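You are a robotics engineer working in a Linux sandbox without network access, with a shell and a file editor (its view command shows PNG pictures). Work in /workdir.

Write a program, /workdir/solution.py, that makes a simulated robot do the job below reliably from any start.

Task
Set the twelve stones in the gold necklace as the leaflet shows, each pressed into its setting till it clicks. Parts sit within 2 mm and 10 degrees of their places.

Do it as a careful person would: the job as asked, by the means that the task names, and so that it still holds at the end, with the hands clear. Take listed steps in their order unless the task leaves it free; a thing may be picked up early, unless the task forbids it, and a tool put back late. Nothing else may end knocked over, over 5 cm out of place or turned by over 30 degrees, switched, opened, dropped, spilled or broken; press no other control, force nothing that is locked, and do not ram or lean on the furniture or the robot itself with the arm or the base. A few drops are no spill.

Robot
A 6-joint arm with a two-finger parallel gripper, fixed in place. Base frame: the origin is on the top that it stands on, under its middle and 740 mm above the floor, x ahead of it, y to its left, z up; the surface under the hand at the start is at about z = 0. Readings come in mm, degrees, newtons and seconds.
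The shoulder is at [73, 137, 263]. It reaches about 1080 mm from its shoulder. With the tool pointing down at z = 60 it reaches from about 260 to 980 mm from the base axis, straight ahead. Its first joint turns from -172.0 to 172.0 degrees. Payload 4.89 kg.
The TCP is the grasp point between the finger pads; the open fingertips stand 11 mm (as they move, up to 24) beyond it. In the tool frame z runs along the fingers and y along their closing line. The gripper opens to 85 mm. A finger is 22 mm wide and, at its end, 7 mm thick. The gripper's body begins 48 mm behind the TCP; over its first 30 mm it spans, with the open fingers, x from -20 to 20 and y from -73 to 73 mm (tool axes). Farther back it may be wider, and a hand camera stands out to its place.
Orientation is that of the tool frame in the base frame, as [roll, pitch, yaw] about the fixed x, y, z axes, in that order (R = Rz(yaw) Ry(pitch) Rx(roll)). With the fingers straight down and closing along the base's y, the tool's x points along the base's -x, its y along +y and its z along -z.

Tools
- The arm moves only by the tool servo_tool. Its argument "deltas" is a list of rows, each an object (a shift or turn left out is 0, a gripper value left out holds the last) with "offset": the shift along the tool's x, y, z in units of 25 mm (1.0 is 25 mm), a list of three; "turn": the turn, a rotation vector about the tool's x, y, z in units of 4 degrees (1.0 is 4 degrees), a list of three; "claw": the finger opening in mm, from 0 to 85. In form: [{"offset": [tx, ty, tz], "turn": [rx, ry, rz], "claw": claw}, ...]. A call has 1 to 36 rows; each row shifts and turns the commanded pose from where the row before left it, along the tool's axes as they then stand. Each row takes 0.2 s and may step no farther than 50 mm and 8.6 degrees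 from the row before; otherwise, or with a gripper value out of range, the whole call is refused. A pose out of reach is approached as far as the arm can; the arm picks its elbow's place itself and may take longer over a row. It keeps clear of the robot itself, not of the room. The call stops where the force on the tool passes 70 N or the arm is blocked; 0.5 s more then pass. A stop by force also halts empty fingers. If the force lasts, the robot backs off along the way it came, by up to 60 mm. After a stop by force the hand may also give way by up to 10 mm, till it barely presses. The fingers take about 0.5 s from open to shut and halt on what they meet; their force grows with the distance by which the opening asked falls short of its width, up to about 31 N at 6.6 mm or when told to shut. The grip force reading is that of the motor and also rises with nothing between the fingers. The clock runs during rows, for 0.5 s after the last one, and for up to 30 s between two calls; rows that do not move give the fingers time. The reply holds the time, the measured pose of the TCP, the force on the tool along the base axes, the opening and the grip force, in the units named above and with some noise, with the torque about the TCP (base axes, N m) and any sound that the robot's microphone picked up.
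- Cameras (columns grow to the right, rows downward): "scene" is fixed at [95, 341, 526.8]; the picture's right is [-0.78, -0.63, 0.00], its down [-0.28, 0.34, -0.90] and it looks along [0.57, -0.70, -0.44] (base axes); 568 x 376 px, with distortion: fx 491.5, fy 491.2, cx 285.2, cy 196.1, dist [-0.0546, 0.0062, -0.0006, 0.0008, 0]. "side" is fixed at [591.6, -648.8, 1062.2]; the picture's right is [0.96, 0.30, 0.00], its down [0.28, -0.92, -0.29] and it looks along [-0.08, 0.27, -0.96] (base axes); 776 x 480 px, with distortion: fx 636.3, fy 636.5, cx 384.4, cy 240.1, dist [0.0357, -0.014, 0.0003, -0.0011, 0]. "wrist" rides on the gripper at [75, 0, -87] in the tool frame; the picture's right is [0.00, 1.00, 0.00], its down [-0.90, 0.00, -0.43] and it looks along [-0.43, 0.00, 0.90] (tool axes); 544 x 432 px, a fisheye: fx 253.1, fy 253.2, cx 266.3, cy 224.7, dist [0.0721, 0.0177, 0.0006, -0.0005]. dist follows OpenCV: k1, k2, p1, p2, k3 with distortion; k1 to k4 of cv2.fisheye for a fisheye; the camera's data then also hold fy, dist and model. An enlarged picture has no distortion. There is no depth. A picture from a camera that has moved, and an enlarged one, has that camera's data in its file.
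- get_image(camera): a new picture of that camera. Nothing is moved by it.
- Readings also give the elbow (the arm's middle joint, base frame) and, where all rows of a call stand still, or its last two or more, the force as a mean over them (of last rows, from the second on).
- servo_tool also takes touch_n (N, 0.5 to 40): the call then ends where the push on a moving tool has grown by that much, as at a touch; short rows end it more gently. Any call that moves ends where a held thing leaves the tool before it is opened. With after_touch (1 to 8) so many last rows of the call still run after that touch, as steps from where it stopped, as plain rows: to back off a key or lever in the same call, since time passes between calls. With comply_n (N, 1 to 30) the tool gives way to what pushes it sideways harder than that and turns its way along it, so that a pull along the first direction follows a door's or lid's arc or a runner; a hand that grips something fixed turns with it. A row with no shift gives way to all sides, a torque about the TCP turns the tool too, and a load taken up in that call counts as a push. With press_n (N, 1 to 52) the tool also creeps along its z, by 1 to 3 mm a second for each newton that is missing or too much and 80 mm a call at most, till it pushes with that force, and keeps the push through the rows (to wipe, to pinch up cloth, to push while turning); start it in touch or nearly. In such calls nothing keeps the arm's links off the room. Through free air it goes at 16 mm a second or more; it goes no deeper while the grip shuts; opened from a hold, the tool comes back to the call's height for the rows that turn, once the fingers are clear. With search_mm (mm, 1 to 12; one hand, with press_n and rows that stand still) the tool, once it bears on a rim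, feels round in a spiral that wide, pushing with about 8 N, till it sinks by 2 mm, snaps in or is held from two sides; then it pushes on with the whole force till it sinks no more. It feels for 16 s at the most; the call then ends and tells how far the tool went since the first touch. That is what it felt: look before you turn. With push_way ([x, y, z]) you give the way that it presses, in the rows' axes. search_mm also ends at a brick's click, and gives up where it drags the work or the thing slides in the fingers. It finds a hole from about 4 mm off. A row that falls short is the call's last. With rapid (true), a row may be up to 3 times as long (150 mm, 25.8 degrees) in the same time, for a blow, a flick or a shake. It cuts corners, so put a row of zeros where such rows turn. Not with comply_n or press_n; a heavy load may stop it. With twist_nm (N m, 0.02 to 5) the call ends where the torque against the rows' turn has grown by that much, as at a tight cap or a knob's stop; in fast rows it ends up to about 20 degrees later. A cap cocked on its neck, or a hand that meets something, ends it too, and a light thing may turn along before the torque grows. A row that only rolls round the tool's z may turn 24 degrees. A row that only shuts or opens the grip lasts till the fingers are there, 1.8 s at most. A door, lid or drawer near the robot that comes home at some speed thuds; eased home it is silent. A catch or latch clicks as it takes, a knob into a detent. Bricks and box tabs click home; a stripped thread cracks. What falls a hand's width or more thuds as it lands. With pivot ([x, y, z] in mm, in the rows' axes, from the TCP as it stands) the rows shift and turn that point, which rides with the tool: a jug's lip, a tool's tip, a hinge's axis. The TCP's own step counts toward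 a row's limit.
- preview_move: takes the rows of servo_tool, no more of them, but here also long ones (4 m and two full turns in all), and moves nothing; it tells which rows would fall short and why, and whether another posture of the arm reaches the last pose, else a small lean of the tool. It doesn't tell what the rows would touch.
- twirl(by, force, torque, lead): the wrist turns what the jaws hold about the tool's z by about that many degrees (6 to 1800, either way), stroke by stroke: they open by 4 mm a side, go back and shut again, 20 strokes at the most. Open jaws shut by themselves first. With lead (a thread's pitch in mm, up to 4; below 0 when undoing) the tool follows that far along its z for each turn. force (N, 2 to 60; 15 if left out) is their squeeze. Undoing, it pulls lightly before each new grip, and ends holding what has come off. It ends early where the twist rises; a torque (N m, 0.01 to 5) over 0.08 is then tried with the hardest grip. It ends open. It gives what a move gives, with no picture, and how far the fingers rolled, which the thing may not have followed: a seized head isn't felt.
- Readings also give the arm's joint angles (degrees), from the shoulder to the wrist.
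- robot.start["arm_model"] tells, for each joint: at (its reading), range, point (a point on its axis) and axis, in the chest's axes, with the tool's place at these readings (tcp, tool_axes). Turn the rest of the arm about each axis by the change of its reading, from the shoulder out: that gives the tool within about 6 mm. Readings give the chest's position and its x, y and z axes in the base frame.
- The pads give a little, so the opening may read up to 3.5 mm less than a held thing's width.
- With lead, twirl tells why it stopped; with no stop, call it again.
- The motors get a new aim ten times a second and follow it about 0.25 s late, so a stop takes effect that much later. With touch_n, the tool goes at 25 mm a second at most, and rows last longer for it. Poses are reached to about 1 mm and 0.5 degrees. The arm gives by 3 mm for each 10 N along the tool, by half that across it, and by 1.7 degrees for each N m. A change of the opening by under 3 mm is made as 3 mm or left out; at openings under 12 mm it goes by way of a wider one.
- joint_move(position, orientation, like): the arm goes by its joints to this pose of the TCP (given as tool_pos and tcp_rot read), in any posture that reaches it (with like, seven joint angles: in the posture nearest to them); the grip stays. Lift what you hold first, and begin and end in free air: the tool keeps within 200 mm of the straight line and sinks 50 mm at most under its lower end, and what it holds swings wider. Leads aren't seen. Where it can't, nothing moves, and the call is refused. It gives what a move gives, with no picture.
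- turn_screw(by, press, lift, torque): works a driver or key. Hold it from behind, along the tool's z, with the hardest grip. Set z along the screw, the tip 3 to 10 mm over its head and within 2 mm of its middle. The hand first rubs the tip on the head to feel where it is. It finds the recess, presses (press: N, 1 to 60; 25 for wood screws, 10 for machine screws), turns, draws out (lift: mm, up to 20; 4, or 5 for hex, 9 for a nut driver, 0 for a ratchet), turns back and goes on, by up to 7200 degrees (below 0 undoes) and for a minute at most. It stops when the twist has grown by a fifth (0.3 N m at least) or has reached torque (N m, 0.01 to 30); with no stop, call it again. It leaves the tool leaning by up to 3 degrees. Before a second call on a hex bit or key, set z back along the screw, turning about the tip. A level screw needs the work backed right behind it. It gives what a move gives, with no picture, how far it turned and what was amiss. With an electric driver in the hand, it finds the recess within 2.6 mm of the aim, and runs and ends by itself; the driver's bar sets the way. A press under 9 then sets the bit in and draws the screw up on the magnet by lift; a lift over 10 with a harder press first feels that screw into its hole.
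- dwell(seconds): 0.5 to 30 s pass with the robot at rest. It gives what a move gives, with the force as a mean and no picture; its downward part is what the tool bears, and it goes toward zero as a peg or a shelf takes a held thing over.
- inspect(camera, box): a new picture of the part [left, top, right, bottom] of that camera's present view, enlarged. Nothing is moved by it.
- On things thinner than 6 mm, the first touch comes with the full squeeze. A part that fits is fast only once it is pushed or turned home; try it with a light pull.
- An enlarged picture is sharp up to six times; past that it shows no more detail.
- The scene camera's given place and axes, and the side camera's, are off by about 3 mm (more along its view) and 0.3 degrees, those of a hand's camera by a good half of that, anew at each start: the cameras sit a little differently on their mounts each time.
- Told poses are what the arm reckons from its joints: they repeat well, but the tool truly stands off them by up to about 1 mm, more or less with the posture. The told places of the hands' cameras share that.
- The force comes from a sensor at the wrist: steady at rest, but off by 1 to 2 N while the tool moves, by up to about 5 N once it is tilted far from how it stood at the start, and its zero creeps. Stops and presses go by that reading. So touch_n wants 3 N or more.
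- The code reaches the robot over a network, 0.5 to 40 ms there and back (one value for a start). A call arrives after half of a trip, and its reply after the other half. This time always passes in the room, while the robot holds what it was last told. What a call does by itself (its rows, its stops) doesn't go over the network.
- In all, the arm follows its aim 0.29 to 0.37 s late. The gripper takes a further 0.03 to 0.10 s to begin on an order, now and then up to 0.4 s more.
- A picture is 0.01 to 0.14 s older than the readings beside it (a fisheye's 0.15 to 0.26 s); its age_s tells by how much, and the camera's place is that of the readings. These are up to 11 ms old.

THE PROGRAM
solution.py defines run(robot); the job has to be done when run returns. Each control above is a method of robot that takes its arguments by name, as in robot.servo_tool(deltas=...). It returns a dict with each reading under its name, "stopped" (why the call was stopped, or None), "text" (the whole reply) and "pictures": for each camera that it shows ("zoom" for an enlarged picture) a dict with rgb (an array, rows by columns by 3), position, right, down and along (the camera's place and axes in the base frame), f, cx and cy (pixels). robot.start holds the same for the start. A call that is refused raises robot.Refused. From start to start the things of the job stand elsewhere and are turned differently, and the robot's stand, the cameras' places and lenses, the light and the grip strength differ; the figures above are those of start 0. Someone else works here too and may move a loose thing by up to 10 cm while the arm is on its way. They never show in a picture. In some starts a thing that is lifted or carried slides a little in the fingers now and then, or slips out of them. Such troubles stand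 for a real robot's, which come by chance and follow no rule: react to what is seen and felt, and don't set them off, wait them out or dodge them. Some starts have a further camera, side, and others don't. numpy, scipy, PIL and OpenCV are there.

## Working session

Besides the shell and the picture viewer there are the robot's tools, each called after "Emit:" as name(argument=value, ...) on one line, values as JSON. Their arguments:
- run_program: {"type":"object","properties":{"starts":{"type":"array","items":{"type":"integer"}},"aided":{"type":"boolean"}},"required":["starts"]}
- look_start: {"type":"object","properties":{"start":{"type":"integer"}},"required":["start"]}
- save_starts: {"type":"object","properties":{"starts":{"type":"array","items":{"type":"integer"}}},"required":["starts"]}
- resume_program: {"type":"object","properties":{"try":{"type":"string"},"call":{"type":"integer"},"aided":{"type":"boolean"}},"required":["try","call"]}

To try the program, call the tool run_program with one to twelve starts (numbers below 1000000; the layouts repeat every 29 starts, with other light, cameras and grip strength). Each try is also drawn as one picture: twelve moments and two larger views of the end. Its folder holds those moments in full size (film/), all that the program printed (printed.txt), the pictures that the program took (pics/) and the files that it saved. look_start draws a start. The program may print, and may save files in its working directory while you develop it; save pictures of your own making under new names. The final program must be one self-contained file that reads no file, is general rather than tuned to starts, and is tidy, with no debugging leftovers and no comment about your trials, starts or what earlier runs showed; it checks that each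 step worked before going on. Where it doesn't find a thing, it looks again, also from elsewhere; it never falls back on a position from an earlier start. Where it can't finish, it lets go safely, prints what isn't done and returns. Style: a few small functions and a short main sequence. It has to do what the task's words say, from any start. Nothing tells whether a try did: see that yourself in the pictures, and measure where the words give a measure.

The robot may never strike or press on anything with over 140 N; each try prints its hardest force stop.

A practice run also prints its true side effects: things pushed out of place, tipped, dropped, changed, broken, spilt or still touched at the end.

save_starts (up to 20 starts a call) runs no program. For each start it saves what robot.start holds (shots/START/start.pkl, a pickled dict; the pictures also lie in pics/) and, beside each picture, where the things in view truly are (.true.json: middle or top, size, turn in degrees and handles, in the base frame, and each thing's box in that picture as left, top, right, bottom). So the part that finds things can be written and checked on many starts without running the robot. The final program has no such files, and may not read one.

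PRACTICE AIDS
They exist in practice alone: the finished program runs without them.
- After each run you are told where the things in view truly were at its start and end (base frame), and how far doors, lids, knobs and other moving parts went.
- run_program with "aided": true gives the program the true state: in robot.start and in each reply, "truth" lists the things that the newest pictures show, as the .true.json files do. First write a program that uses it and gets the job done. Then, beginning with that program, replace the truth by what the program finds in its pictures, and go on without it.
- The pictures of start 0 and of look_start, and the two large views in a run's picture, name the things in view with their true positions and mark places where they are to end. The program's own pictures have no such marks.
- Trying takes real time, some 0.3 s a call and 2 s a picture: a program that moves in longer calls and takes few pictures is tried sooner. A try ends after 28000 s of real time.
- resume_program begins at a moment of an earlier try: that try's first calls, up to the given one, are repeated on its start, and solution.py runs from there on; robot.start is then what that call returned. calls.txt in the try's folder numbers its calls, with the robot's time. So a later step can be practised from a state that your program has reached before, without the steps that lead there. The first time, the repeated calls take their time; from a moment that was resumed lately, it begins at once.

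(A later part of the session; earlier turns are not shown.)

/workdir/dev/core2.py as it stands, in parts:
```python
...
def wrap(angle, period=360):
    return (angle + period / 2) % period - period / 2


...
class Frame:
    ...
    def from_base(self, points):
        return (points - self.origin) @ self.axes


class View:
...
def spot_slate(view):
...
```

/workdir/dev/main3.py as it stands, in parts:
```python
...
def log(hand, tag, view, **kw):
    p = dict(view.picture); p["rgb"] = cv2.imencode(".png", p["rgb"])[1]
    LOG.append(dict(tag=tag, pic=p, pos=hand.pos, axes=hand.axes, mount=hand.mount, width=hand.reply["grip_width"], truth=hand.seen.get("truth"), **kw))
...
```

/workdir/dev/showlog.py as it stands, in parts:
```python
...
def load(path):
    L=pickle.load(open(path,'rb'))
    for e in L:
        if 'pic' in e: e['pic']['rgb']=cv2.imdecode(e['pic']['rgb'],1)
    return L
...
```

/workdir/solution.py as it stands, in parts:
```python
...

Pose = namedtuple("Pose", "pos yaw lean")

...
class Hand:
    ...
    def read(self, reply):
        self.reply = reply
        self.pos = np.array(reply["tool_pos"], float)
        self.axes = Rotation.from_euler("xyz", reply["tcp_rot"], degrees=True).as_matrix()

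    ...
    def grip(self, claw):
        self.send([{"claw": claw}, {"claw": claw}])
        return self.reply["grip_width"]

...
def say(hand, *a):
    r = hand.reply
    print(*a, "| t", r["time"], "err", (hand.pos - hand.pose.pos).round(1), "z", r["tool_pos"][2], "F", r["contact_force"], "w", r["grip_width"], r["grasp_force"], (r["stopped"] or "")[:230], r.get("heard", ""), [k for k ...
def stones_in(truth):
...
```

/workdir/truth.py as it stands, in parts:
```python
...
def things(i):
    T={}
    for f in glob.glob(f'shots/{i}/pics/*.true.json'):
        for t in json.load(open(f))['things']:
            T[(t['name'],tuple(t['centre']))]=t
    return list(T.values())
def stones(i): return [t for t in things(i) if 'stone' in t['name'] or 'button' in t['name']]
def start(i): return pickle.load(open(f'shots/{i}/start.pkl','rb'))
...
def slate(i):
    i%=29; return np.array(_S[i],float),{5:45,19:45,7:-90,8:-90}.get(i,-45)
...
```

View /workdir/tmp/m.png

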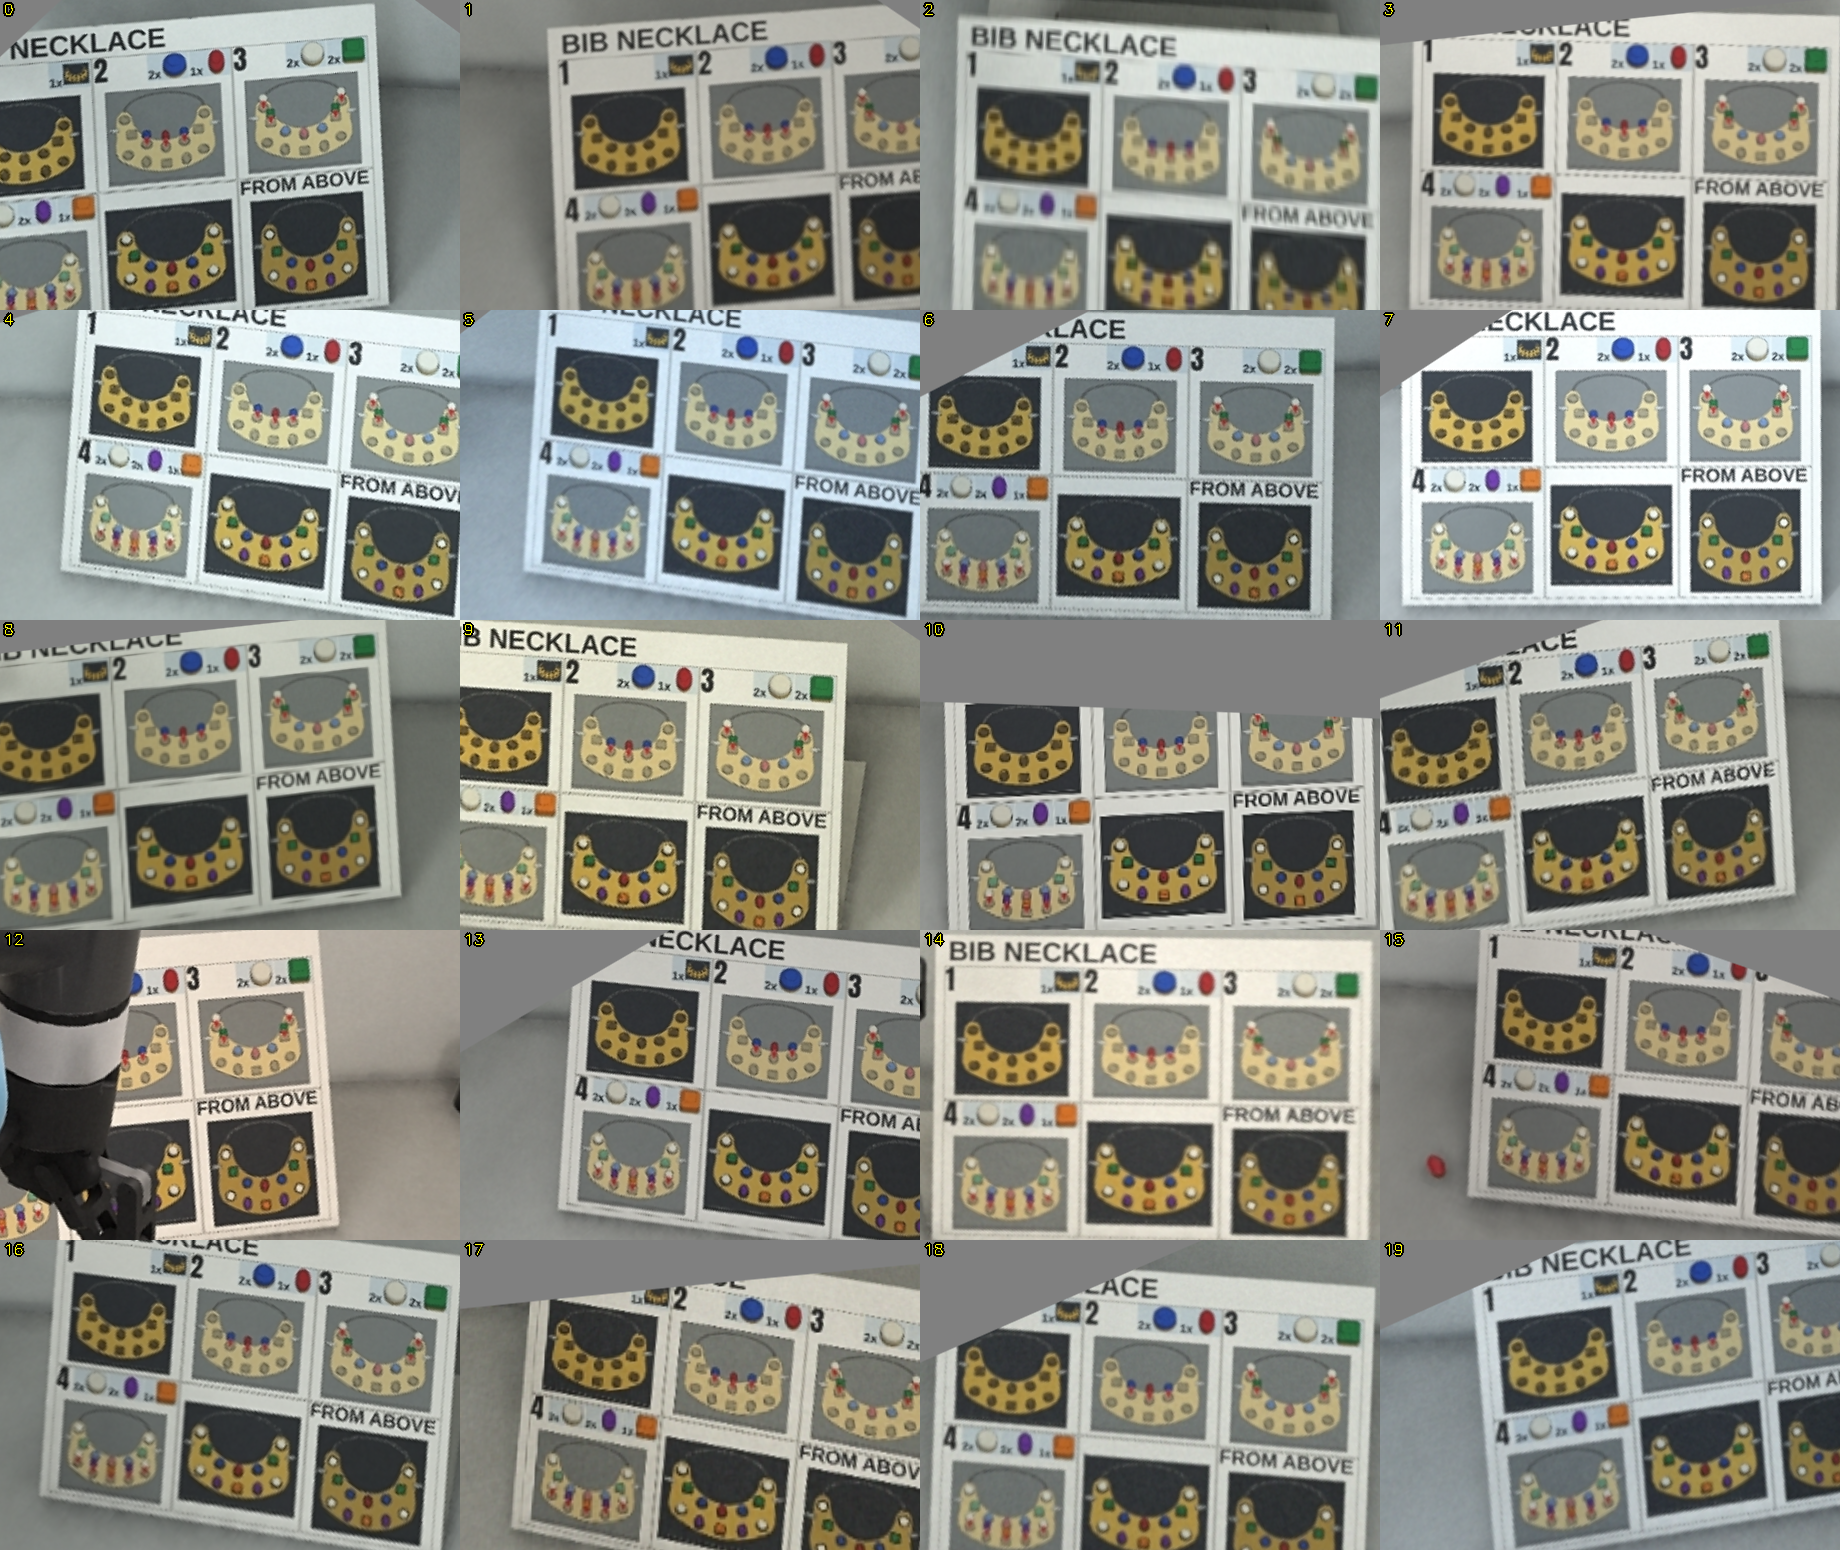

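```bash
cd /workdir && cat > dev/t_misc.py <<'EOF'
import sys,glob,re,pickle; sys.path[:0]=['/workdir','/workdir/dev']
from core2 import *; import truth; from showlog import load
np.set_printoptions(suppress=True,precision=2,linewidth=200)
for i in range(0,29,2):
    s=truth.start(i); o,yaw=truth.slate(i)
    print(i,{k:(round(float(sc),2),int(np.linalg.norm(sl.origin[:2]-o)),int(wrap(sl.yaw-yaw))) for k,p in s['pictures'].items() for sc,sl in [spot_slate(View(p))]})
for f in sorted(glob.glob('runs/011*/log.pkl'))[::2]:
    L=load(f); fr=[e for e in L if e['tag']=='frames'][0]['slate']
    print(f,[(e['tag'],round(float(sc),2),int(np.linalg.norm(sl.origin[:2]-fr[:2])),int(wrap(sl.yaw-fr[2]))) for e in [e for e in L if e['tag'] in('slate','end')]+[e for e in L if e['tag']=='survey'][:5:2] for sc,sl in [spot_slate(View(e['pic']))]])
EOF
python3 dev/t_misc.py; grep -h '^search' runs/011*/printed.txt | sed 's/.*F \[\(.*\)\] w [0-9.]* [0-9.]* stopped in row 4: \(.\{25\}\).*/\1 \2/' | awk '{gsub(",","");print int($3/3)*3, $4,$5,$6,$7}' | sort | uniq -c; grep -h leaflet runs/01[01]*/printed.txt
```

```text
0 {'scene': (1.24, 6, -3), 'wrist': (1.25, 1, -3), 'side': (1.2, 4, 3)}
2 {'scene': (1.26, 7, 3), 'wrist': (1.25, 5, -3), 'side': (0.87, 7, -3)}
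4 {'scene': (1.22, 5, -3), 'wrist': (1.25, 5, -3), 'side': (1.25, 3, 3)}
6 {'scene': (1.25, 6, 3), 'wrist': (0.95, 7, 3), 'side': (1.07, 6, -3)}
8 {'scene': (1.25, 7, 0), 'wrist': (0.82, 393, 0), 'side': (1.25, 5, 0)}
10 {'scene': (1.25, 23, -3), 'wrist': (0.94, 8, 3), 'side': (1.2, 5, 3)}
12 {'scene': (1.18, 5, -3), 'wrist': (0.98, 2, -3), 'side': (1.24, 2, -3)}
14 {'scene': (1.23, 12, -3), 'wrist': (1.23, 6, -3), 'side': (1.25, 5, 3)}
16 {'scene': (1.21, 15, -3), 'wrist': (1.24, 11, -3), 'side': (1.2, 5, 3)}
18 {'scene': (1.24, 8, -3), 'wrist': (1.2, 5, -3), 'side': (1.15, 5, 3)}
20 {'scene': (1.24, 8, -3), 'wrist': (0.99, 2, -3), 'side': (1.25, 2, 3)}
22 {'scene': (1.25, 5, -3), 'wrist': (1.11, 5, 3), 'side': (1.25, 1, -3)}
24 {'scene': (1.25, 5, -3), 'wrist': (1.02, 1, 3), 'side': (1.25, 4, 3)}
26 {'scene': (1.23, 5, -3), 'wrist': (1.19, 7, -3), 'side': (1.22, 1, 3)}
28 {'scene': (1.25, 2, -3), 'wrist': (1.24, 2, 3), 'side': (0.69, 5, 3)}
runs/011_start28/log.pkl [('slate', 0.71, 4, -3), ('end', 0.58, 4, 2), ('survey', 0.35, 298, -21), ('survey', 0.87, 2, 2), ('survey', 0.97, 5, 2)]
runs/011_start31/log.pkl [('slate', 1.0, 2, -3), ('end', 0.93, 2, 2), ('survey', 0.32, 319, -105), ('survey', 0.91, 2, -3), ('survey', 1.0, 5, -3)]
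runs/011_start37/log.pkl [('slate', 1.23, 1, 0), ('end', 1.23, 1, 0), ('survey', 0.25, 221, 125), ('survey', 0.89, 1, 0), ('survey', 0.75, 14, -18)]
runs/011_start39/log.pkl [('slate', 1.22, 4, 3), ('end', 0.95, 6, -8), ('survey', 0.31, 268, -20), ('survey', 0.91, 4, -2), ('survey', 0.99, 2, -2)]
runs/011_start41/log.pkl [('slate', 0.82, 1, 2), ('end', 0.85, 1, 2), ('survey', 0.2, 613, -57), ('survey', 0.9, 6, 2), ('survey', 0.96, 5, -3)]
runs/011_start5/log.pkl [('slate', 1.2, 3, 2), ('end', 0.97, 3, 2), ('survey', 0.33, 286, -39), ('survey', 0.93, 1, -3), ('survey', 0.88, 5, -3)]
    129 0 it sank and bears
      1 3 it sank and bears
leaflet [-22.5 152.    0.6] 70.0
leaflet [ 54.  186.5  -3. ] 69.9513888888889
    leaflet = find_leaflet(hand, slate)
  File "solution.py", line 241, in find_leaflet
leaflet [ 18. 185.  -6.] 70.0
leaflet [ 21.  186.5  -4.8] 70.0
leaflet [ -1.5 180.5   0. ] 70.0
leaflet [ 88.5 168.5  -1.2] 70.0
leaflet [-60.  153.5   7.8] 70.0
leaflet [ 24.  155.   -4.8] 70.0
leaflet [-24.  167.   -4.2] 70.0
leaflet [-36.  173.    6.6] 70.0
leaflet [-70.5 155.   -1.8] 70.0
leaflet [  0.  165.5   4.8] 70.0
leaflet [-28.5 171.5   9. ] 70.0
leaflet [-93. 149.   6.] 70.0
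leaflet [ 63.  173.   -4.8] 70.0
leaflet [ 21.  186.5  -4.8] 70.0
leaflet [ -1.5 180.5  -0.6] 70.0
```

```bash
cd /workdir && python3 - <<'EOF'
import sys; sys.path[:0]=['/workdir','/workdir/dev']
from core2 import *; import truth
for i in range(29):
    o,yaw=truth.slate(i); sl=Frame(*o,yaw)
    T=truth.things(i)
    oth=[(t['name'][:14],*sl.from_base(np.array(t['centre']))[:2].round().astype(int).tolist(),int(wrap(t['yaw']-yaw)),[int(x) for x in t['size']]) for t in T if not any(w in t['name'] for w in('stone','button','bead','slate','drop')) ]
    st=[sl.from_base(np.array(t['centre']))[:2].round().astype(int).tolist() for t in truth.stones(i)]
    print(i,[s for s in st if s[0]<-270],[o for o in oth if 'necklace leaf' not in o[0]])
EOF
```

```text
0 [[-276, -145]] []
1 [[-310, -83]] []
2 [[-316, 87]] [('sun catcher le', -640, 234, 0, [420, 193, 265])]
3 [] []
4 [[-329, 76]] []
5 [[-322, 71]] []
6 [[-272, -28], [-281, 35], [-277, 105]] []
7 [] []
8 [[-338, -127], [-319, 36]] []
9 [[-290, -57]] []
10 [] []
11 [] []
12 [] []
13 [[-274, -120], [-294, -57]] []
14 [[-311, -66]] []
15 [] [('sun catcher le', -640, 234, 0, [420, 193, 265])]
16 [] []
17 [] [('sun catcher le', -640, 234, 0, [420, 193, 265])]
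18 [] []
19 [[-345, -23]] []
20 [[-281, 155]] []
21 [[-292, 13]] [('sun catcher le', -640, 234, 0, [420, 193, 265])]
22 [] []
23 [[-274, -185]] [('sun catcher le', -640, 234, 0, [420, 193, 265])]
24 [] []
25 [] []
26 [[-276, -227]] []
27 [[-293, -42], [-291, 143]] []
28 [[-350, 70]] [('sun catcher le', -641, 233, 0, [420, 193, 265])]
```

```bash
cd /workdir && cat > dev/final.py <<'EOF'
"""Set the twelve stones in the bib necklace, in the places and the order that its leaflet shows.

Lengths are in mm, angles in degrees and forces in newtons.
"""
from collections import namedtuple
from contextlib import suppress

import cv2
import numpy as np
from scipy.optimize import least_squares
from scipy.spatial.transform import Rotation

Pose = namedtuple("Pose", "pos yaw lean")
Stone = namedtuple("Stone", "colour place yaw")  # place: the middle of its underside
Cut = namedtuple("Cut", "outline width period crown")  # crown: scale and height of its top face

# The leaflet's three steps: each stone's colour, and its setting's place from the slate's middle.
PLAN = [("red", 0, -33.9), ("blue", -37.5, -24.6), ("blue", 37.5, -24.6),
        ("green", -66.3, 1.3), ("green", 66.3, 1.3), ("white", -79.5, 37.7), ("white", 79.5, 37.7),
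        ("orange", 0, -73.9), ("purple", -40, -67), ("purple", 40, -67),
        ("white", -75.5, -47.2), ("white", 75.5, -47.2)]
SETTINGS = np.array([place for _, *place in PLAN])
SLATE_HALF, SLATE_Z, FLOOR_Z, STONE_HEIGHT = np.array([115, 107.5]), 15.5, 18, 13
PARKING = (0, 35, SLATE_Z)  # the bare slate inside the chain
STATIONS = [(0, 40), (280, 120), (280, -190), (0, -230), (-280, -190), (-280, 120)]
LEAFLET_PANELS = [(-191, -79, 16, 107), (-61, 61, 23, 123), (79, 191, 14, 117)]  # its bottom row

CIRCLE = np.array([(np.cos(a), np.sin(a)) for a in np.arange(16) * np.pi / 8])
CORNERS = np.array([(8.5, 6.4), (6.4, 8.5), (-6.4, 8.5), (-8.5, 6.4)])
OVAL = Cut(CIRCLE * (11.5, 7.5), 15, 180, (0.57, 12.5))
SQUARE = Cut(np.vstack([CORNERS, -CORNERS]), 17, 90, (0.57, 12.5))
ROUND = Cut(CIRCLE * 9, 18, 1, (0.57, 12.5))
PEARL = Cut(CIRCLE * 9, 18, 1, (0.83, 11.3))
CUTS = dict(red=OVAL, purple=OVAL, green=SQUARE, orange=SQUARE, blue=ROUND, white=PEARL)
HUES = dict(red=(355, 15), orange=(23, 11), green=(145, 25), blue=(222, 17), purple=(272, 20))

TIP = 24.3  # how far the shut fingertips stand beyond the TCP
GRIP_Z, CARRY_Z, HIGH_Z = 27.8, 68, 310
STILL = {"offset": [0, 0, 0]}
ATTEMPTS = 15


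class Trouble(Exception):
    """A step did not work; the bench has to be looked over again."""


# Geometry

def wrap(angle, period=360):
    return (angle + period / 2) % period - period / 2


def spin(yaw):
    c, s = np.cos(np.radians(yaw)), np.sin(np.radians(yaw))
    return np.array([[c, -s, 0], [s, c, 0], [0, 0, 1]])


def tool_axes(yaw, lean):
    return Rotation.from_euler("xyz", (180, lean, yaw), degrees=True).as_matrix()


def at_height(points, z):
    xy = np.asarray(points, float)[..., :2]
    return np.concatenate([xy, np.full_like(xy[..., :1], z)], -1)


def apart(a, b):
    return np.linalg.norm(np.asarray(a)[..., :2] - np.asarray(b)[..., :2], axis=-1)


def grid(*axes):
    return np.stack(np.meshgrid(*axes, indexing="ij"), -1)


def patch(half, step, z):
    count = round(half / step)
    return at_height(grid(*[np.arange(-count, count + 1) * step] * 2), z)


class Frame:
    """A place and a heading on the table."""

    def __init__(self, x, y, yaw):
        self.origin, self.yaw, self.axes = np.array([x, y, 0.0]), yaw, spin(yaw)

    def to_base(self, points):
        return np.asarray(points, float) @ self.axes.T + self.origin

    def from_base(self, points):
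        return (points - self.origin) @ self.axes


def seated(slate, index):
    """The stone of that step as it is to sit."""
    return Stone(PLAN[index][0], slate.to_base((*SETTINGS[index], FLOOR_Z)), slate.yaw - 90)


class Bench:
    """What has been seen and done so far."""

    def __init__(self):
        self.slate = self.leaflet = None
        self.loose, self.doubtful = [], []  # stones; places of likely beads and of failed picks
        self.empty, self.clicked = set(), set()
        self.taken_from = None

    def doubts(self, stone):
        return sum(apart(stone.place, place) < 10 for place in self.doubtful)


# Pictures

class View:
    """A picture with its camera; mount is a small shift and turn that corrects the told pose."""

    def __init__(self, picture, mount=np.zeros(6)):
        self.picture, self.rgb = picture, picture["rgb"]
        told = np.array([picture["right"], picture["down"], picture["along"]], float).T
        self.eye = picture["position"] + told @ mount[:3]
        self.axes = told @ Rotation.from_rotvec(mount[3:], degrees=True).as_matrix()
        self.f, self.centre = picture["f"], np.array([picture["cx"], picture["cy"]])

    def project(self, points):
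        local = (points - self.eye) @ self.axes
        flat = local[..., :2] / np.maximum(local[..., 2:], 1e-3)
        if "dist" in self.picture:
            r = np.linalg.norm(flat, axis=-1, keepdims=True) + 1e-9
            t = np.arctan(r) if self.picture["model"] == "fisheye" else r
            k1, k2 = self.picture["dist"][:2]
            flat = flat / r * np.where(t < 1.5, t * (1 + k1 * t**2 + k2 * t**4), 10)
        return self.centre + self.f * flat

    def along_sight(self, points, z):
        return self.eye + (points - self.eye) * (z - self.eye[2]) / (points[..., 2:] - self.eye[2])

    def sample(self, points):
        pixels = self.project(points).astype(np.float32)
        return cv2.remap(self.rgb, pixels, None, cv2.INTER_LINEAR, borderValue=(128, 128, 128))


def hsv(rgb):
    return cv2.split(cv2.cvtColor(np.float32(rgb) / 255, cv2.COLOR_RGB2HSV))


def disc(size):
    return cv2.getStructuringElement(cv2.MORPH_ELLIPSE, (size, size))


def golden(rgb, lowest_hue=22):
    h, s, _ = hsv(rgb)
    return (h > lowest_hue) & (h < 70) & (s > 0.3)


def colour_of(pixels):
    h, s, _ = hsv(pixels[None])
    shares = {colour: np.mean((np.abs(wrap(h - hue)) < span) & (s > 0.3))
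              for colour, (hue, span) in HUES.items()}
    shares["white"] = 0.25 * np.mean(s < 0.2)
    return max(shares, key=shares.get) if max(shares.values()) > 0.15 else None


def edge_field(image, noise=6, blur=1.2):
    """Edge directions as doubled-angle vectors, so that it doesn't matter which side is darker."""
    image = cv2.GaussianBlur(np.float32(image), (0, 0), blur)
    gx, gy = (np.atleast_3d(g) for g in np.gradient(image, axis=(0, 1)))
    field = np.dstack([(gx**2 - gy**2).sum(-1), (2 * gx * gy).sum(-1)])
    return field / (np.linalg.norm(field, axis=-1, keepdims=True) + noise)


def likeness(edges, pattern):
    score = cv2.matchTemplate(edges, np.float32(pattern), cv2.TM_CCORR)
    return score / np.linalg.norm(pattern, axis=-1).sum()


def sketch(view, stone):
    """The stone as this view would show it, 0.2 mm a pixel: gold band 20, body 40, top face 50."""
    cut = CUTS[stone.colour]
    rings = np.array([at_height(cut.outline * s, z) for s, z in ((1, 0), (1, 3.5), (1, 8.5), cut.crown)])
    flat = view.along_sight(stone.place + rings @ spin(stone.yaw).T, stone.place[2] + 6) - stone.place
    pixels = np.int32((flat[..., 1::-1] / 0.2 + 90) * 16)
    image = np.zeros((181, 181), np.uint8)
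    for first, shade in ((0, 20), (1, 40), (3, 40 if cut is PEARL else 50)):
        cv2.fillConvexPoly(image, cv2.convexHull(pixels[first:].reshape(-1, 2)), shade, cv2.LINE_8, 4)
    return image


def fit_stone(view, stone, turn=90, reach=6):
    """Shift and turn the stone to match the picture; also tell if its shape, colour and band agree."""
    top = view.sample(stone.place + patch(18 + reach, 0.2, 6))
    edges, fits = edge_field(top), []
    limit = min(turn, CUTS[stone.colour].period // 2)
    for yaw in stone.yaw + np.arange(-limit, limit + 1, 2):
        drawn = sketch(view, stone._replace(yaw=yaw))
        score = likeness(edges, edge_field(drawn))
        fits.append((score.max(), yaw, np.unravel_index(score.argmax(), score.shape), drawn))
    score, yaw, (i, j), drawn = max(fits, key=lambda fit: fit[0])
    crop = top[i:i + 181, j:j + 181]
    agrees = score > 0.5 and colour_of(crop[drawn > 20]) == stone.colour
    banded = golden(crop)[drawn == 20].sum() >= 0.12 * (drawn == 20).sum()
    return Stone(stone.colour, stone.place + (0.2 * i - reach, 0.2 * j - reach, 0), yaw), agrees, banded


def spot_slate(view):
    """The rough pose of the gold bib on its dark slate, and a score for it."""
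    ground = patch(1100, 5, FLOOR_Z)
    top = view.sample(ground)
    gold = golden(top, 26)
    dark = (top.max(-1) < 0.7 * np.median(view.rgb)) & ~gold
    best = (0, None)
    for yaw in range(0, 360, 6):
        local = patch(160, 5, 0) @ spin(yaw)
        gap = apart(local[:, :, None], SETTINGS).min(-1)
        bib, rest = gap < 18, (gap > 30) & (np.abs(local[..., :2]) < SLATE_HALF - 3).all(-1)
        score = (cv2.filter2D(np.float32(gold), -1, bib / bib.sum() - rest / rest.sum())
                 + 0.3 * cv2.filter2D(np.float32(dark), -1, rest / rest.sum()))
        if score.max() > best[0]:
            best = score.max(), Frame(*ground.reshape(-1, 3)[score.argmax(), :2], yaw)
    return best


def find_floors(view, slate):
    """The middles of the empty settings' dark floors, by index."""
    ground = slate.to_base(patch(110, 0.25, FLOOR_Z))
    top = cv2.GaussianBlur(view.sample(ground), (0, 0), 1)
    light = top.mean(-1)
    floor = (light < 0.72 * cv2.morphologyEx(light, cv2.MORPH_CLOSE, np.ones((77, 77)))) & golden(top, 20)
    floor = cv2.morphologyEx(np.uint8(floor), cv2.MORPH_OPEN, disc(25))
    _, labels, stats, _ = cv2.connectedComponentsWithStats(floor)
    areas, found = stats[:, cv2.CC_STAT_AREA] / 16, {}
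    for label in np.flatnonzero((areas > 135) & (areas < 195)):
        middle = ground[labels == label].mean(0)
        gaps = apart(slate.from_base(middle), SETTINGS)
        if gaps.min() < 15:
            found[int(gaps.argmin())] = middle
    return found


def find_seated(view, slate, indices):
    """The places of those of these stones that are seen in their settings, by index."""
    fits = {index: fit_stone(view, seated(slate, index), turn=8, reach=9) for index in indices}
    return {index: stone.place for index, (stone, agrees, _) in fits.items() if agrees}


def spot_stones(views, middle):
    """Stone-sized things at table height in both views: colour, place, and if they have a hole."""
    ground = middle + patch(255, 1, 8)
    radius = apart(patch(15, 1, 0), (0, 0))
    ring = edge_field(50 * radius, blur=1) * ((radius > 6.5) & (radius < 12.5))[..., None]
    tops = [view.sample(ground) for view in views]
    first, second = (likeness(edge_field(top, 30, 1), ring) for top in tops)
    peaks = (first == cv2.dilate(first, disc(25))) & (np.minimum(first, cv2.dilate(second, disc(11))) > 0.42)
    for i, j in np.argwhere(peaks) + 15:
        colour = colour_of(np.vstack([top[i - 8:i + 9, j - 8:j + 9][disc(17) > 0] for top in tops]))
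        light = tops[0][i - 6:i + 7, j - 6:j + 7][disc(13) > 0].max(-1)
        if colour:
            yield colour, ground[i, j], light.min() < 0.34 * np.median(light)


# The arm

def home_yaw(pos):
    """The tool's yaw at which the last joint is in the middle of its range."""
    x, y = pos[0] - 60, pos[1]
    return 180 + np.degrees(np.arctan2(y, x) - np.arcsin(133 / max(np.hypot(x, y), 200)))


def reachable(pose):
    """Whether the wrist is within the arm's span and the hand camera clear of the wrist's link."""
    x, _, z = tool_axes(pose.yaw, pose.lean).T
    wrist = pose.pos - 242.4 * z
    out = -spin(home_yaw(wrist))[:, 0]
    link = np.cross(z, np.cross([0, 0, 1], out))
    link /= np.linalg.norm(link)
    span = wrist - 99.7 * link - (60, 0, 263)
    return 170 < np.hypot(span @ out, span[2]) < 808 and x @ link < 0.93


class Hand:
    """The gripper and its camera. Every move is reckoned from the latest measured pose."""

    def __init__(self, robot):
        self.robot, self.mount, self.clicks = robot, np.zeros(6), 0
        self.read(robot.start)
        self.lens = View(robot.start["pictures"]["wrist"])
        self.lens.eye, self.lens.axes = (self.lens.eye - self.pos) @ self.axes, self.axes.T @ self.lens.axes

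    def read(self, reply):
        self.pos = np.array(reply["tool_pos"], float)
        self.pose = Pose(self.pos, reply["tcp_rot"][2], reply["tcp_rot"][1])
        self.axes = Rotation.from_euler("xyz", reply["tcp_rot"], degrees=True).as_matrix()
        self.force, self.width = np.linalg.norm(reply["contact_force"]), reply["grip_width"]
        self.holding = self.width > 10 and reply["grasp_force"] > 5
        self.clicks += any(sound in str(reply.get("heard")) for sound in ("snap", "click"))
        return reply

    def send(self, rows, **limits):
        """Run the rows; True if they ended by one of the limits asked for."""
        stopped = self.read(self.robot.servo_tool(deltas=rows, **limits))["stopped"]
        if stopped and (not limits or "left the tool" in stopped):
            raise Trouble(stopped)
        return bool(stopped)

    def move(self, pos, yaw=None, lean=None, step=40, **limits):
        """Go in a straight line, turning the way round that the last joint allows."""
        goal = Pose(np.array(pos, float), self.pose.yaw if yaw is None else yaw, self.pose.lean if lean is None else lean)
        start, end = (np.array([*p.pos, home_yaw(p.pos) + wrap(p.yaw - home_yaw(p.pos)), p.lean]) for p in (self.pose, goal))
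        count = 1 + int(max(np.linalg.norm((end - start)[:3]) / step, np.linalg.norm((end - start)[3:]) / 7.5))
        rows, axes = [], self.axes
        for point in np.linspace(start, end, count + 1)[1:]:
            after = tool_axes(*point[3:])
            turn = Rotation.from_matrix(axes.T @ after).as_rotvec(degrees=True)
            rows.append({"offset": ((end - start)[:3] / count @ axes / 25).tolist(), "turn": (turn / 4).tolist()})
            axes = after
        return any(self.send(rows[k:k + 34] + [STILL] * 2, **limits) for k in range(0, count, 34))

    def advance(self, depth):
        self.send([{"offset": [0, 0, depth / 25]}, STILL])

    def grip(self, opening):
        self.send([{"claw": float(opening)}] * 2)

    def see(self, camera):
        return View(self.read(self.robot.get_image(camera=camera))["pictures"][camera])

    def look(self, point, radius):
        """An enlarged picture from the hand camera of what lies round the point."""
        local = (point - self.pos) @ self.axes
        half = min(self.lens.f * radius / np.linalg.norm(local - self.lens.eye), 150)
        middle = np.clip(self.lens.project(local), half, np.array(self.lens.rgb.shape[1::-1]) - half)
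        box = [int(edge) for edge in (*(middle - half), *(middle + half))]
        return View(self.read(self.robot.inspect(camera="wrist", box=box))["pictures"]["zoom"], self.mount)


def hovering(pose):
    return pose._replace(pos=at_height(pose.pos, CARRY_Z))


def in_front(leaflet, pose):
    """The nearest pose in the free room in front of the leaflet."""
    across, behind, z = leaflet.from_base(pose.pos)
    return pose._replace(pos=leaflet.to_base((across, min(behind, -80), z)))


def travel(hand, bench, goal):
    """Go to a pose, by way of the free room unless it is very near, and make sure of arriving."""
    here = hand.pose
    if np.linalg.norm([*(goal.pos - here.pos), wrap(goal.yaw - here.yaw), goal.lean - here.lean]) > 12:
        if apart(here.pos, in_front(bench.leaflet, here).pos) > 1:
            hand.move(*in_front(bench.leaflet, here))
        hand.move(*in_front(bench.leaflet, goal))
    for _ in range(3):
        hand.move(*goal)
        if np.linalg.norm(hand.pos - goal.pos) < 2:
            return
    raise Trouble("a place was out of reach")


# Looking the bench over

def look_down(hand, point, aside=0):
    """Look at a point of the table from high above, leaning no more than the reach asks for."""
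    yaw = home_yaw(point)
    for lean in range(0, 41, 5):
        axes = tool_axes(yaw, lean)
        ray, eye = axes @ (-0.17, 0, 0.985), axes @ hand.lens.eye
        pose = Pose(point + ray * (HIGH_Z + eye[2] - point[2]) / ray[2] - eye + aside * axes[:, 1], yaw, lean)
        if reachable(pose):
            break
    hand.move(*pose)
    return hand.look(point, 210)


def guess_slate(hand, bench, drift):
    """Likely poses of the slate: as last seen, where the cameras show gold, then all round the arm."""
    if bench.slate:
        yield bench.slate
    spotted = sorted((spot_slate(hand.see(camera)) for camera in hand.robot.start["pictures"]), key=lambda s: -s[0])
    sweep = [spin(turn) @ (680, 0, 0) for turn in (0, -35, -70, 35, 70)]
    for point in [slate.origin for score, slate in spotted if score > 0.5] + sweep:
        score, slate = spot_slate(look_down(hand, point + drift))
        if score > 0.5:
            yield slate


def measure_slate(hand, bench, slate):
    """Fit the slate's pose, and at first the camera's mount, to the settings as seen from three sides."""
    sightings, empty, mount = [], set(), hand.mount
    spread = np.repeat((3, 0.4), 3) * (0.01 if bench.clicked else 1)

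    def misfit(x):
        errors = [View(picture, x[3:]).project(seated(Frame(*x[:3]), index).place) - pixel for picture, index, pixel in sightings]
        return np.concatenate([*errors, (x[3:] - hand.mount) / spread])

    for z, turn in ((HIGH_Z, 0), (170, -55), (190, 55)):
        middle, yaw = slate.to_base((0, -15, FLOOR_Z)), slate.yaw - 90 + turn
        hand.move(at_height(middle - 28 * spin(yaw)[:, 0], z), yaw, 0)
        view = hand.look(middle, 110)
        floors = find_floors(view, slate)
        found = floors | find_seated(view, slate, bench.clicked - set(floors))
        if len(found) < 6:
            return False
        empty |= set(floors)
        sightings += [(view.picture, index, view.project(place)) for index, place in found.items()]
        fit = least_squares(misfit, [*slate.origin[:2], slate.yaw, *mount], loss="soft_l1").x
        slate, mount = Frame(*fit[:3]), fit[3:]
    hand.mount, bench.slate, bench.empty = mount, slate, empty
    bench.clicked -= empty
    return True


def panel_rims(grow):
    """Points round the edges of the leaflet's lowest pictures; it leans back by 30 degrees."""
    points = []
    for left, right, low, high in np.add(LEAFLET_PANELS, (-grow, grow, -grow, grow)):
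        corners = np.array([(left, low), (right, low), (right, high), (left, high)])
        points += list(np.linspace(corners, np.roll(corners, 1, 0), 4, endpoint=False))
    return np.vstack(points) @ [(1, 0, 0), (0, 0.5, 0.866)]


def find_leaflet(hand, slate, drift):
    """Where the leaflet stands, from the contrast between its pictures and their white margins."""
    hand.move(slate.to_base((0, 20, HIGH_Z + 30)) + drift, slate.yaw - 90, 25)
    view, rims = hand.see("wrist"), np.vstack([panel_rims(-6), panel_rims(5)])
    best = np.array([0, 170, 0])
    for spans, counts in (((180, 90, 24), (61, 31, 21)), ((6, 6, 2.4), (9, 9, 9))):
        trials = best + grid(*[np.linspace(-s, s, n) for s, n in zip(spans, counts)]).reshape(-1, 3)
        lights = [view.sample(slate.to_base([Frame(*trial).to_base(rims) for trial in some])).mean(-1)
                  for some in np.array_split(trials, 4)]
        inner, outer = np.split(np.vstack(lights), 2, axis=1)
        contrast = np.minimum(outer - inner, 70).mean(1)
        best = trials[contrast.argmax()]
    if contrast.max() < 35:
        raise Trouble("the leaflet was not found")
    return Frame(*slate.to_base((*best[:2], 0))[:2], slate.yaw + best[2])


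def resting_place(view, slate, point):
    """Where a stone seen at this point lies: on the bib, on the slate or on the table."""
    local = slate.from_base(view.along_sight(point, SLATE_Z + 8))[:2]
    z = FLOOR_Z if apart(local, SETTINGS).min() < 22 else SLATE_Z if (np.abs(local) < SLATE_HALF).all() else 0
    return at_height(view.along_sight(point, z + 8), z)


def find_stones(hand, bench, drift):
    """List the loose stones from pairs of views all round the slate."""
    known = [seated(bench.slate, index) for index in bench.empty | bench.clicked]
    sightings, bench.loose = [], []
    for station in STATIONS:
        middle = bench.slate.to_base((*station, 0)) + drift
        views = [look_down(hand, middle, aside) for aside in (-35, 35)]
        sightings += [(apart(found[1], middle), views[0], *found) for found in spot_stones(views, middle)]
    for _, view, colour, point, holed in sorted(sightings, key=lambda sighting: sighting[0]):
        place = resting_place(view, bench.slate, point)
        if all(apart(place, other.place) > 10 for other in known + bench.loose):
            bench.loose.append(fit_stone(view, Stone(colour, place, 0), reach=4)[0])
            bench.doubtful += [place] if holed else []


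def look_over(hand, bench, attempt):
    """Find the slate, the leaflet and the stones, from somewhat other places at each attempt."""
    drift = spin(137 * attempt) @ (50 if attempt else 0, 0, 0)
    if not any(measure_slate(hand, bench, guess) for guess in guess_slate(hand, bench, drift)):
        raise Trouble("the necklace was not found")
    bench.leaflet = find_leaflet(hand, bench.slate, drift)
    find_stones(hand, bench, drift)


# Choosing a grasp

def hand_balls(opening):
    """The fingers, the gripper's body and the camera as balls: x, y, z in the tool frame and radius."""
    side = [(x, opening / 2 + 3.5, 20.5, 4.5) for x in (-8, 0, 8)]
    side += [(0, opening / 2 + 3, 5, 12), (0, opening / 2 + 13, -20, 17), (0, 42, -45, 19), (0, 50, -68, 22)]
    middle = [(0, 0, -68, 35), (0, 0, -110, 42), (0, 0, -170, 44), (0, 0, -240, 62), (81, 0, -96, 23), (-43, 0, -95, 28)]
    return np.array(side + [(x, -y, z, r) for x, y, z, r in side] + middle)


def clearance(bench, pose, opening):
    """The least gap between the hand and the leaflet, the slate or the stones lying about."""
    balls = hand_balls(opening)
    centres = pose.pos + balls[:, :3] @ tool_axes(pose.yaw, pose.lean).T
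    across, behind, z = bench.leaflet.from_base(centres).T
    beyond = [(np.abs(across) - 216, 0.5 * z - 0.866 * behind - 6, z - 271),
              (np.abs(bench.slate.from_base(centres)) - (*SLATE_HALF, SLATE_Z)).T]
    for stone in bench.loose + [seated(bench.slate, index) for index in bench.clicked]:
        beyond.append((apart(centres, stone.place) - 11.5, z - stone.place[2] - STONE_HEIGHT - 1))
    return min((np.linalg.norm(np.maximum(gaps, 0), axis=0) - balls[:, 3]).min() for gaps in beyond)


def grasp_pose(place, yaw, lean):
    """The pose that takes a stone lying here, with the fingertips just clear of what it lies on."""
    if not lean:
        return Pose(place + (0, 0, GRIP_Z), yaw, 0)
    s, c = np.sin(np.radians(lean)), np.cos(np.radians(lean))
    lowest_corner = place + spin(yaw) @ (11 * max(c - 2 * s, 0.2), 0, 1.5)
    return Pose(lowest_corner - tool_axes(yaw, lean) @ (11, 0, TIP), yaw, lean)


def plan_grasp(bench, stone):
    """The best grasp, its opening, and if it is upright and square. Each failed pick favours another turn."""
    cut, options, best = CUTS[stone.colour], [], (np.inf, None)
    favoured = bench.slate.yaw - 90 + 65 * bench.doubts(stone)
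    for turn, lean in grid(np.arange(-180, 180, 5), np.arange(0, 46, 5)).reshape(-1, 2):
        yaw, skew = stone.yaw + turn, abs(wrap(turn, cut.period))
        if skew <= 25 or skew >= 85:
            cost = abs(wrap(yaw - favoured)) / 10 + (30 if lean or skew else 0) + lean + min(skew, 30) / 2
            options.append((cost, yaw, lean, skew))
    for cost, yaw, lean, skew in sorted(options):
        if cost > best[0]:
            break
        grasp, opening = grasp_pose(stone.place, yaw, lean), cut.width + (18 if skew else 10)
        entry = np.linspace(hovering(grasp).pos, in_front(bench.leaflet, hovering(grasp)).pos, 4)
        way = [grasp] + [grasp._replace(pos=pos) for pos in entry]
        if all(map(reachable, way)):
            room = min(clearance(bench, pose, opening) for pose in way)
            cost += 10 * max(4 - room, 0) + 100 * max(-room, 0)
            if cost < best[0]:
                best = cost, (grasp, opening, not (lean or skew))
    if best[1] is None:
        raise Trouble(f"the {stone.colour} stone is out of reach")
    return best[1]


# Handling the stones

def approach(hand, bench, stone):
    """Hover over the stone with the fingers ready for it."""
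    grasp, opening, square = plan_grasp(bench, stone)
    if abs(hand.width - opening) > 3:
        hand.grip(opening)
    travel(hand, bench, hovering(grasp))
    return grasp, square


def lift(hand, bench, stone):
    """Lift the gripped stone, gently at first: one that is fast in its setting stays there."""
    if hand.move(hand.pos + (0, 0, 8), step=2, touch_n=5):
        bench.clicked |= {i for i in range(len(PLAN)) if apart(seated(bench.slate, i).place, stone.place) < 3}
        raise Trouble(f"the {stone.colour} stone did not come free")
    hand.move(*hovering(hand.pose))


def pick_up(hand, bench, stone):
    """Take the stone. Gives its place in the tool frame, or None if it is held aslant or askew."""
    approach(hand, bench, stone)
    seen, agrees, banded = fit_stone(hand.look(stone.place + (0, 0, 6), 40), stone)
    try:
        if not (agrees and banded):
            raise Trouble(f"the {stone.colour} stone is not where it was")
        grasp, square = approach(hand, bench, seen)
        hand.move(*grasp, step=5, touch_n=8)
        if np.linalg.norm(hand.pos - grasp.pos) > 2.5:
            raise Trouble(f"something is in the way of the {stone.colour} stone")
        hand.grip(0)
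        if not hand.holding or (square and abs(hand.width - CUTS[stone.colour].width) > 1.5):
            raise Trouble(f"the {stone.colour} stone was not gripped well")
        held, bench.taken_from = (seen.place - hand.pos) @ hand.axes, grasp
        lift(hand, bench, seen)
    except Trouble:
        bench.doubtful.append(stone.place)
        raise
    return held if square else None


def put_down(hand, bench, pose):
    """Lower the held stone till it touches, let go and rise."""
    travel(hand, bench, hovering(pose))
    hand.move(pose.pos - (0, 0, 3), step=3, touch_n=4)
    hand.grip(hand.width + 10)
    hand.move(*hovering(hand.pose))


def park(hand, bench, colour):
    """Leave the held stone on the slate, where there is room and reach to take it squarely."""
    place, stones = bench.slate.to_base(PARKING), bench.loose
    if any(apart(place, stone.place) < 30 for stone in stones):
        place = place + bench.slate.axes @ (0, 40, 0)
    put_down(hand, bench, grasp_pose(place, bench.slate.yaw - 160, bench.taken_from.lean))
    return fit_stone(hand.look(place + (0, 0, 6), 40), Stone(colour, place, 0), reach=9)[0]


def fetch(hand, bench, wanted):
    """Get hold of the likeliest stone of the wanted colour, upright and square."""
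    stones = [stone for stone in bench.loose if stone.colour == wanted.colour]
    if not stones:
        raise Trouble(f"no {wanted.colour} stone was found")
    stone = min(stones, key=lambda stone: (bench.doubts(stone), apart(stone.place, wanted.place)))
    bench.loose = [other for other in bench.loose if other is not stone]
    held = pick_up(hand, bench, stone)
    if held is None:
        held = pick_up(hand, bench, park(hand, bench, stone.colour))
    if held is None:
        raise Trouble(f"the {stone.colour} stone could not be taken squarely")
    return held


def line_up(hand, bench, index, held):
    """Carry the stone to its setting. One picture of both gives the hand's place for seating it."""
    wanted = seated(bench.slate, index)
    beside = wanted.place - tool_axes(wanted.yaw, 0) @ (held + (10, 0, 0))
    travel(hand, bench, hovering(Pose(beside, wanted.yaw, 0)))
    view = hand.look(hand.pos + hand.axes @ (5, 0, 24), 26)
    expected = Stone(wanted.colour, hand.pos + hand.axes @ held, hand.pose.yaw)
    stone, agrees, _ = fit_stone(view, expected, turn=0)
    if not (hand.holding and agrees) or apart(stone.place, expected.place) > 3.5:
        raise Trouble(f"the {wanted.colour} stone has moved in the fingers")
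    floor = find_floors(view, bench.slate).get(index)
    if floor is None or apart(floor, wanted.place) > 5:
        raise Trouble(f"the {wanted.colour} stone's setting is not where it was")
    bench.slate.origin = bench.slate.origin + floor - wanted.place
    return hand.pos + floor - stone.place


def insert(hand, goal):
    """Lower the stone till it touches, feel it into its setting and let go."""
    hand.move(goal + (0, 0, 9))
    hand.move(goal - (0, 0, 2), step=1.5, touch_n=5)
    hand.send([STILL] * 4, press_n=20, search_mm=4)
    hand.grip(hand.width + 8)
    hand.move(*hovering(hand.pose))


def press_home(hand, place):
    """Press on the stone's top with shut fingers, harder step by step, till it clicks."""
    clicks, depth, top = hand.clicks, 0, place + (0, 0, STONE_HEIGHT + TIP)
    hand.grip(0)
    hand.move(top + (0, 0, 8))
    hand.move(top - (0, 0, 4), step=1.5, touch_n=5)
    while hand.clicks == clicks and hand.force < 58 and depth < 30:
        hand.advance(2.5)
        depth += 2.5
    hand.advance(-depth - 5)
    hand.move(*hovering(hand.pose))


def set_stone(hand, bench, index):
    goal = line_up(hand, bench, index, fetch(hand, bench, seated(bench.slate, index)))
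    wanted, clicks = seated(bench.slate, index), hand.clicks
    insert(hand, goal)
    if hand.clicks == clicks:
        stone, agrees, _ = fit_stone(hand.look(wanted.place + (0, 0, 6), 40), wanted, turn=20)
        if agrees and apart(stone.place, wanted.place) < 3 and abs(stone.yaw - wanted.yaw) < 10:
            press_home(hand, wanted.place)
    if hand.clicks == clicks:
        raise Trouble(f"the {wanted.colour} stone did not click into its setting")
    bench.clicked.add(index)


def check_necklace(hand, bench):
    """Make sure that every setting shows the stone that belongs in it."""
    middle = bench.slate.to_base((0, -15, FLOOR_Z))
    travel(hand, bench, Pose(at_height(middle, 150), bench.slate.yaw - 90, 0))
    hand.grip(85)
    found = find_seated(hand.look(middle, 110), bench.slate, bench.clicked)
    if sum(apart(place, seated(bench.slate, index).place) < 3 for index, place in found.items()) < len(PLAN):
        raise Trouble("not all the stones were seen in their settings")


def withdraw(hand, bench):
    """Put a carried stone back where it was taken, let go, and rise above everything."""
    if hand.holding and hand.pos[2] > CARRY_Z - 10:
        put_down(hand, bench, bench.taken_from)
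    if hand.pos[2] < CARRY_Z - 2:
        hand.grip(min(hand.width + 10, 85))
        hand.move(*hovering(hand.pose))
    if bench.leaflet and hand.pos[2] < HIGH_Z - 5:
        hand.move(*in_front(bench.leaflet, hand.pose))
    hand.move(at_height(hand.pos, max(hand.pos[2], HIGH_Z)))
    hand.grip(85)


def run(robot):
    hand, bench = Hand(robot), Bench()
    for attempt in range(ATTEMPTS):
        try:
            withdraw(hand, bench)
            look_over(hand, bench, attempt)
            for index in sorted(set(range(len(PLAN))) - bench.clicked):
                set_stone(hand, bench, index)
            check_necklace(hand, bench)
            print("All twelve stones are set.")
            break
        except (Trouble, robot.Refused) as trouble:
            print(f"With {len(bench.clicked)} stones set: {trouble}")
    else:
        left = [colour for index, (colour, *_) in enumerate(PLAN) if index not in bench.clicked]
        print("Not done:", ", ".join(left) or "the last check of the necklace")
    with suppress(Trouble, robot.Refused):
        withdraw(hand, bench)
EOF
cat > dev/tail.py <<'EOF'


# ---------------------------------------------------------------- dev logging
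import pickle, sys, traceback, time
LOG, OUT = [], open("dev.txt", "w")
_print = print
def note(*a): _print(*a, file=OUT, flush=True)
def print(*a): note("###", *a); _print(*a)
def caller(n=2):
    f, names = sys._getframe(n), []
    while f and f.f_code.co_name not in ("_run", "run"):
        if f.f_code.co_name not in ("send", "move", "<genexpr>", "<listcomp>", "<dictcomp>", "look", "see", "logged", "_send"): names.append(f.f_code.co_name)
        f = f.f_back
    return names
_read = Hand.read
def read(self, reply):
    _read(self, reply); self.reply = reply
    names = caller()
    if "__init__" in names: return reply
    pics = reply.get("pictures") or {}
    if pics:
        p = dict(list(pics.values())[0]); p["rgb"] = cv2.imencode(".png", p["rgb"])[1]
        LOG.append(dict(tag=names[0], pic=p, pos=self.pos, axes=self.axes, mount=self.mount, width=self.width, truth=reply.get("truth"), stack=names))
        note("   pic", len(LOG) - 1, names[0])
    else:
        note("  ", "<".join(names[:3]), "t", reply["time"], self.pos.round(1), round(self.pose.yaw), round(self.pose.lean), "F", reply["contact_force"], "w", self.width, reply["grasp_force"],
             (reply["stopped"] or "")[:60], reply.get("heard") or "", [k[:12] for k in reply if "reach" in k] or "")
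    return reply
Hand.read = read
def logged(name, show):
    f = globals()[name]
    def logged(*a, **k):
        t = time.process_time(); r = f(*a, **k); note(name.upper(), show(r, *a, **k), "cpu", round(time.process_time() - t, 1)); return r
    globals()[name] = logged
np.set_printoptions(suppress=True, precision=1, linewidth=200)
_fit = fit_stone
def fit_stone(view, stone, turn=90, reach=6):
    r = _fit(view, stone, turn, reach); who = caller()[0]
    if who not in ("find_stones",): note("FIT", who, stone.colour, (r[0].place - stone.place)[:2], round(r[0].yaw - stone.yaw), r[1], r[2])
    if LOG and "pic" in LOG[-1]: LOG[-1].setdefault("fits", []).append((who, tuple(stone), tuple(r[0]), r[1], r[2]))
    return r
logged("measure_slate", lambda r, h, b, s: (r, b.slate and (b.slate.origin[:2], round(b.slate.yaw, 1)), h.mount.round(2).tolist(), b.empty))
logged("find_leaflet", lambda r, h, s, d: (s.from_base(r.origin)[:2], round(r.yaw - s.yaw, 1)))
logged("find_stones", lambda r, h, b, d: [(s.colour, *b.slate.from_base(s.place).round().astype(int).tolist(), int(b.doubts(s))) for s in b.loose])
logged("plan_grasp", lambda r, b, s: (s.colour, b.slate.from_base(s.place), "turn", round(wrap(r[0].yaw - b.slate.yaw + 90)), "lean", int(r[0].lean), r[2], "room", round(float(clearance(b, r[0], r[1])), 1)))
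logged("find_floors", lambda r, v, s: (len(r), {k: (p - seated(s, k).place)[:2] for k, p in r.items()} if len(r) < 3 else ""))
logged("line_up", lambda r, h, b, i, held: (i, "held", held, "goal", r))
logged("set_stone", lambda r, h, b, i: i)
_run = run
def run(robot):
    try:
        _run(robot)
    except Exception:
        note(traceback.format_exc()); raise
    finally:
        pickle.dump(LOG, open("log.pkl", "wb"))
EOF
cat > dev/mk.sh <<'EOF'
#!/bin/bash
cat /workdir/dev/final.py /workdir/dev/tail.py > /workdir/solution.py
EOF
chmod +x dev/mk.sh; dev/mk.sh; cd tmp && python3 -c "
import sys; sys.path.insert(0,'/workdir/dev'); import final"; cd ..; python3 -c "
import pickle; s=pickle.load(open('shots/3/start.pkl','rb')); print({k:v for k,v in s.items() if k not in('pictures','arm_model','text')})"; ls runs/011_start7/pics | head -5
```

```text
{'stopped': None, 'time': 0.0, 'tool_pos': [389.2, -254.0, 307.0], 'tcp_rot': [180.0, -0.1, 179.9], 'contact_force': [0.1, 0.1, -0.2], 'moment': [-0.01, 0.02, 0.0], 'grip_width': 85.2, 'grasp_force': 0.0, 'joint angles': [-56.4, -10.2, 0.0, 119.9, 109.6, 90.1, -56.4], 'elbow': [24.0, 66.0, 680.9], 'chest position': [0.2, 0.1, 263.1], 'chest axes': [[1.0, 0.0, 0.0], [0.0, 1.0, 0.0], [0.0, 0.0, 1.0]]}
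000_scene.json
000_scene.png
000_side.json
000_side.png
000_wrist.json
```

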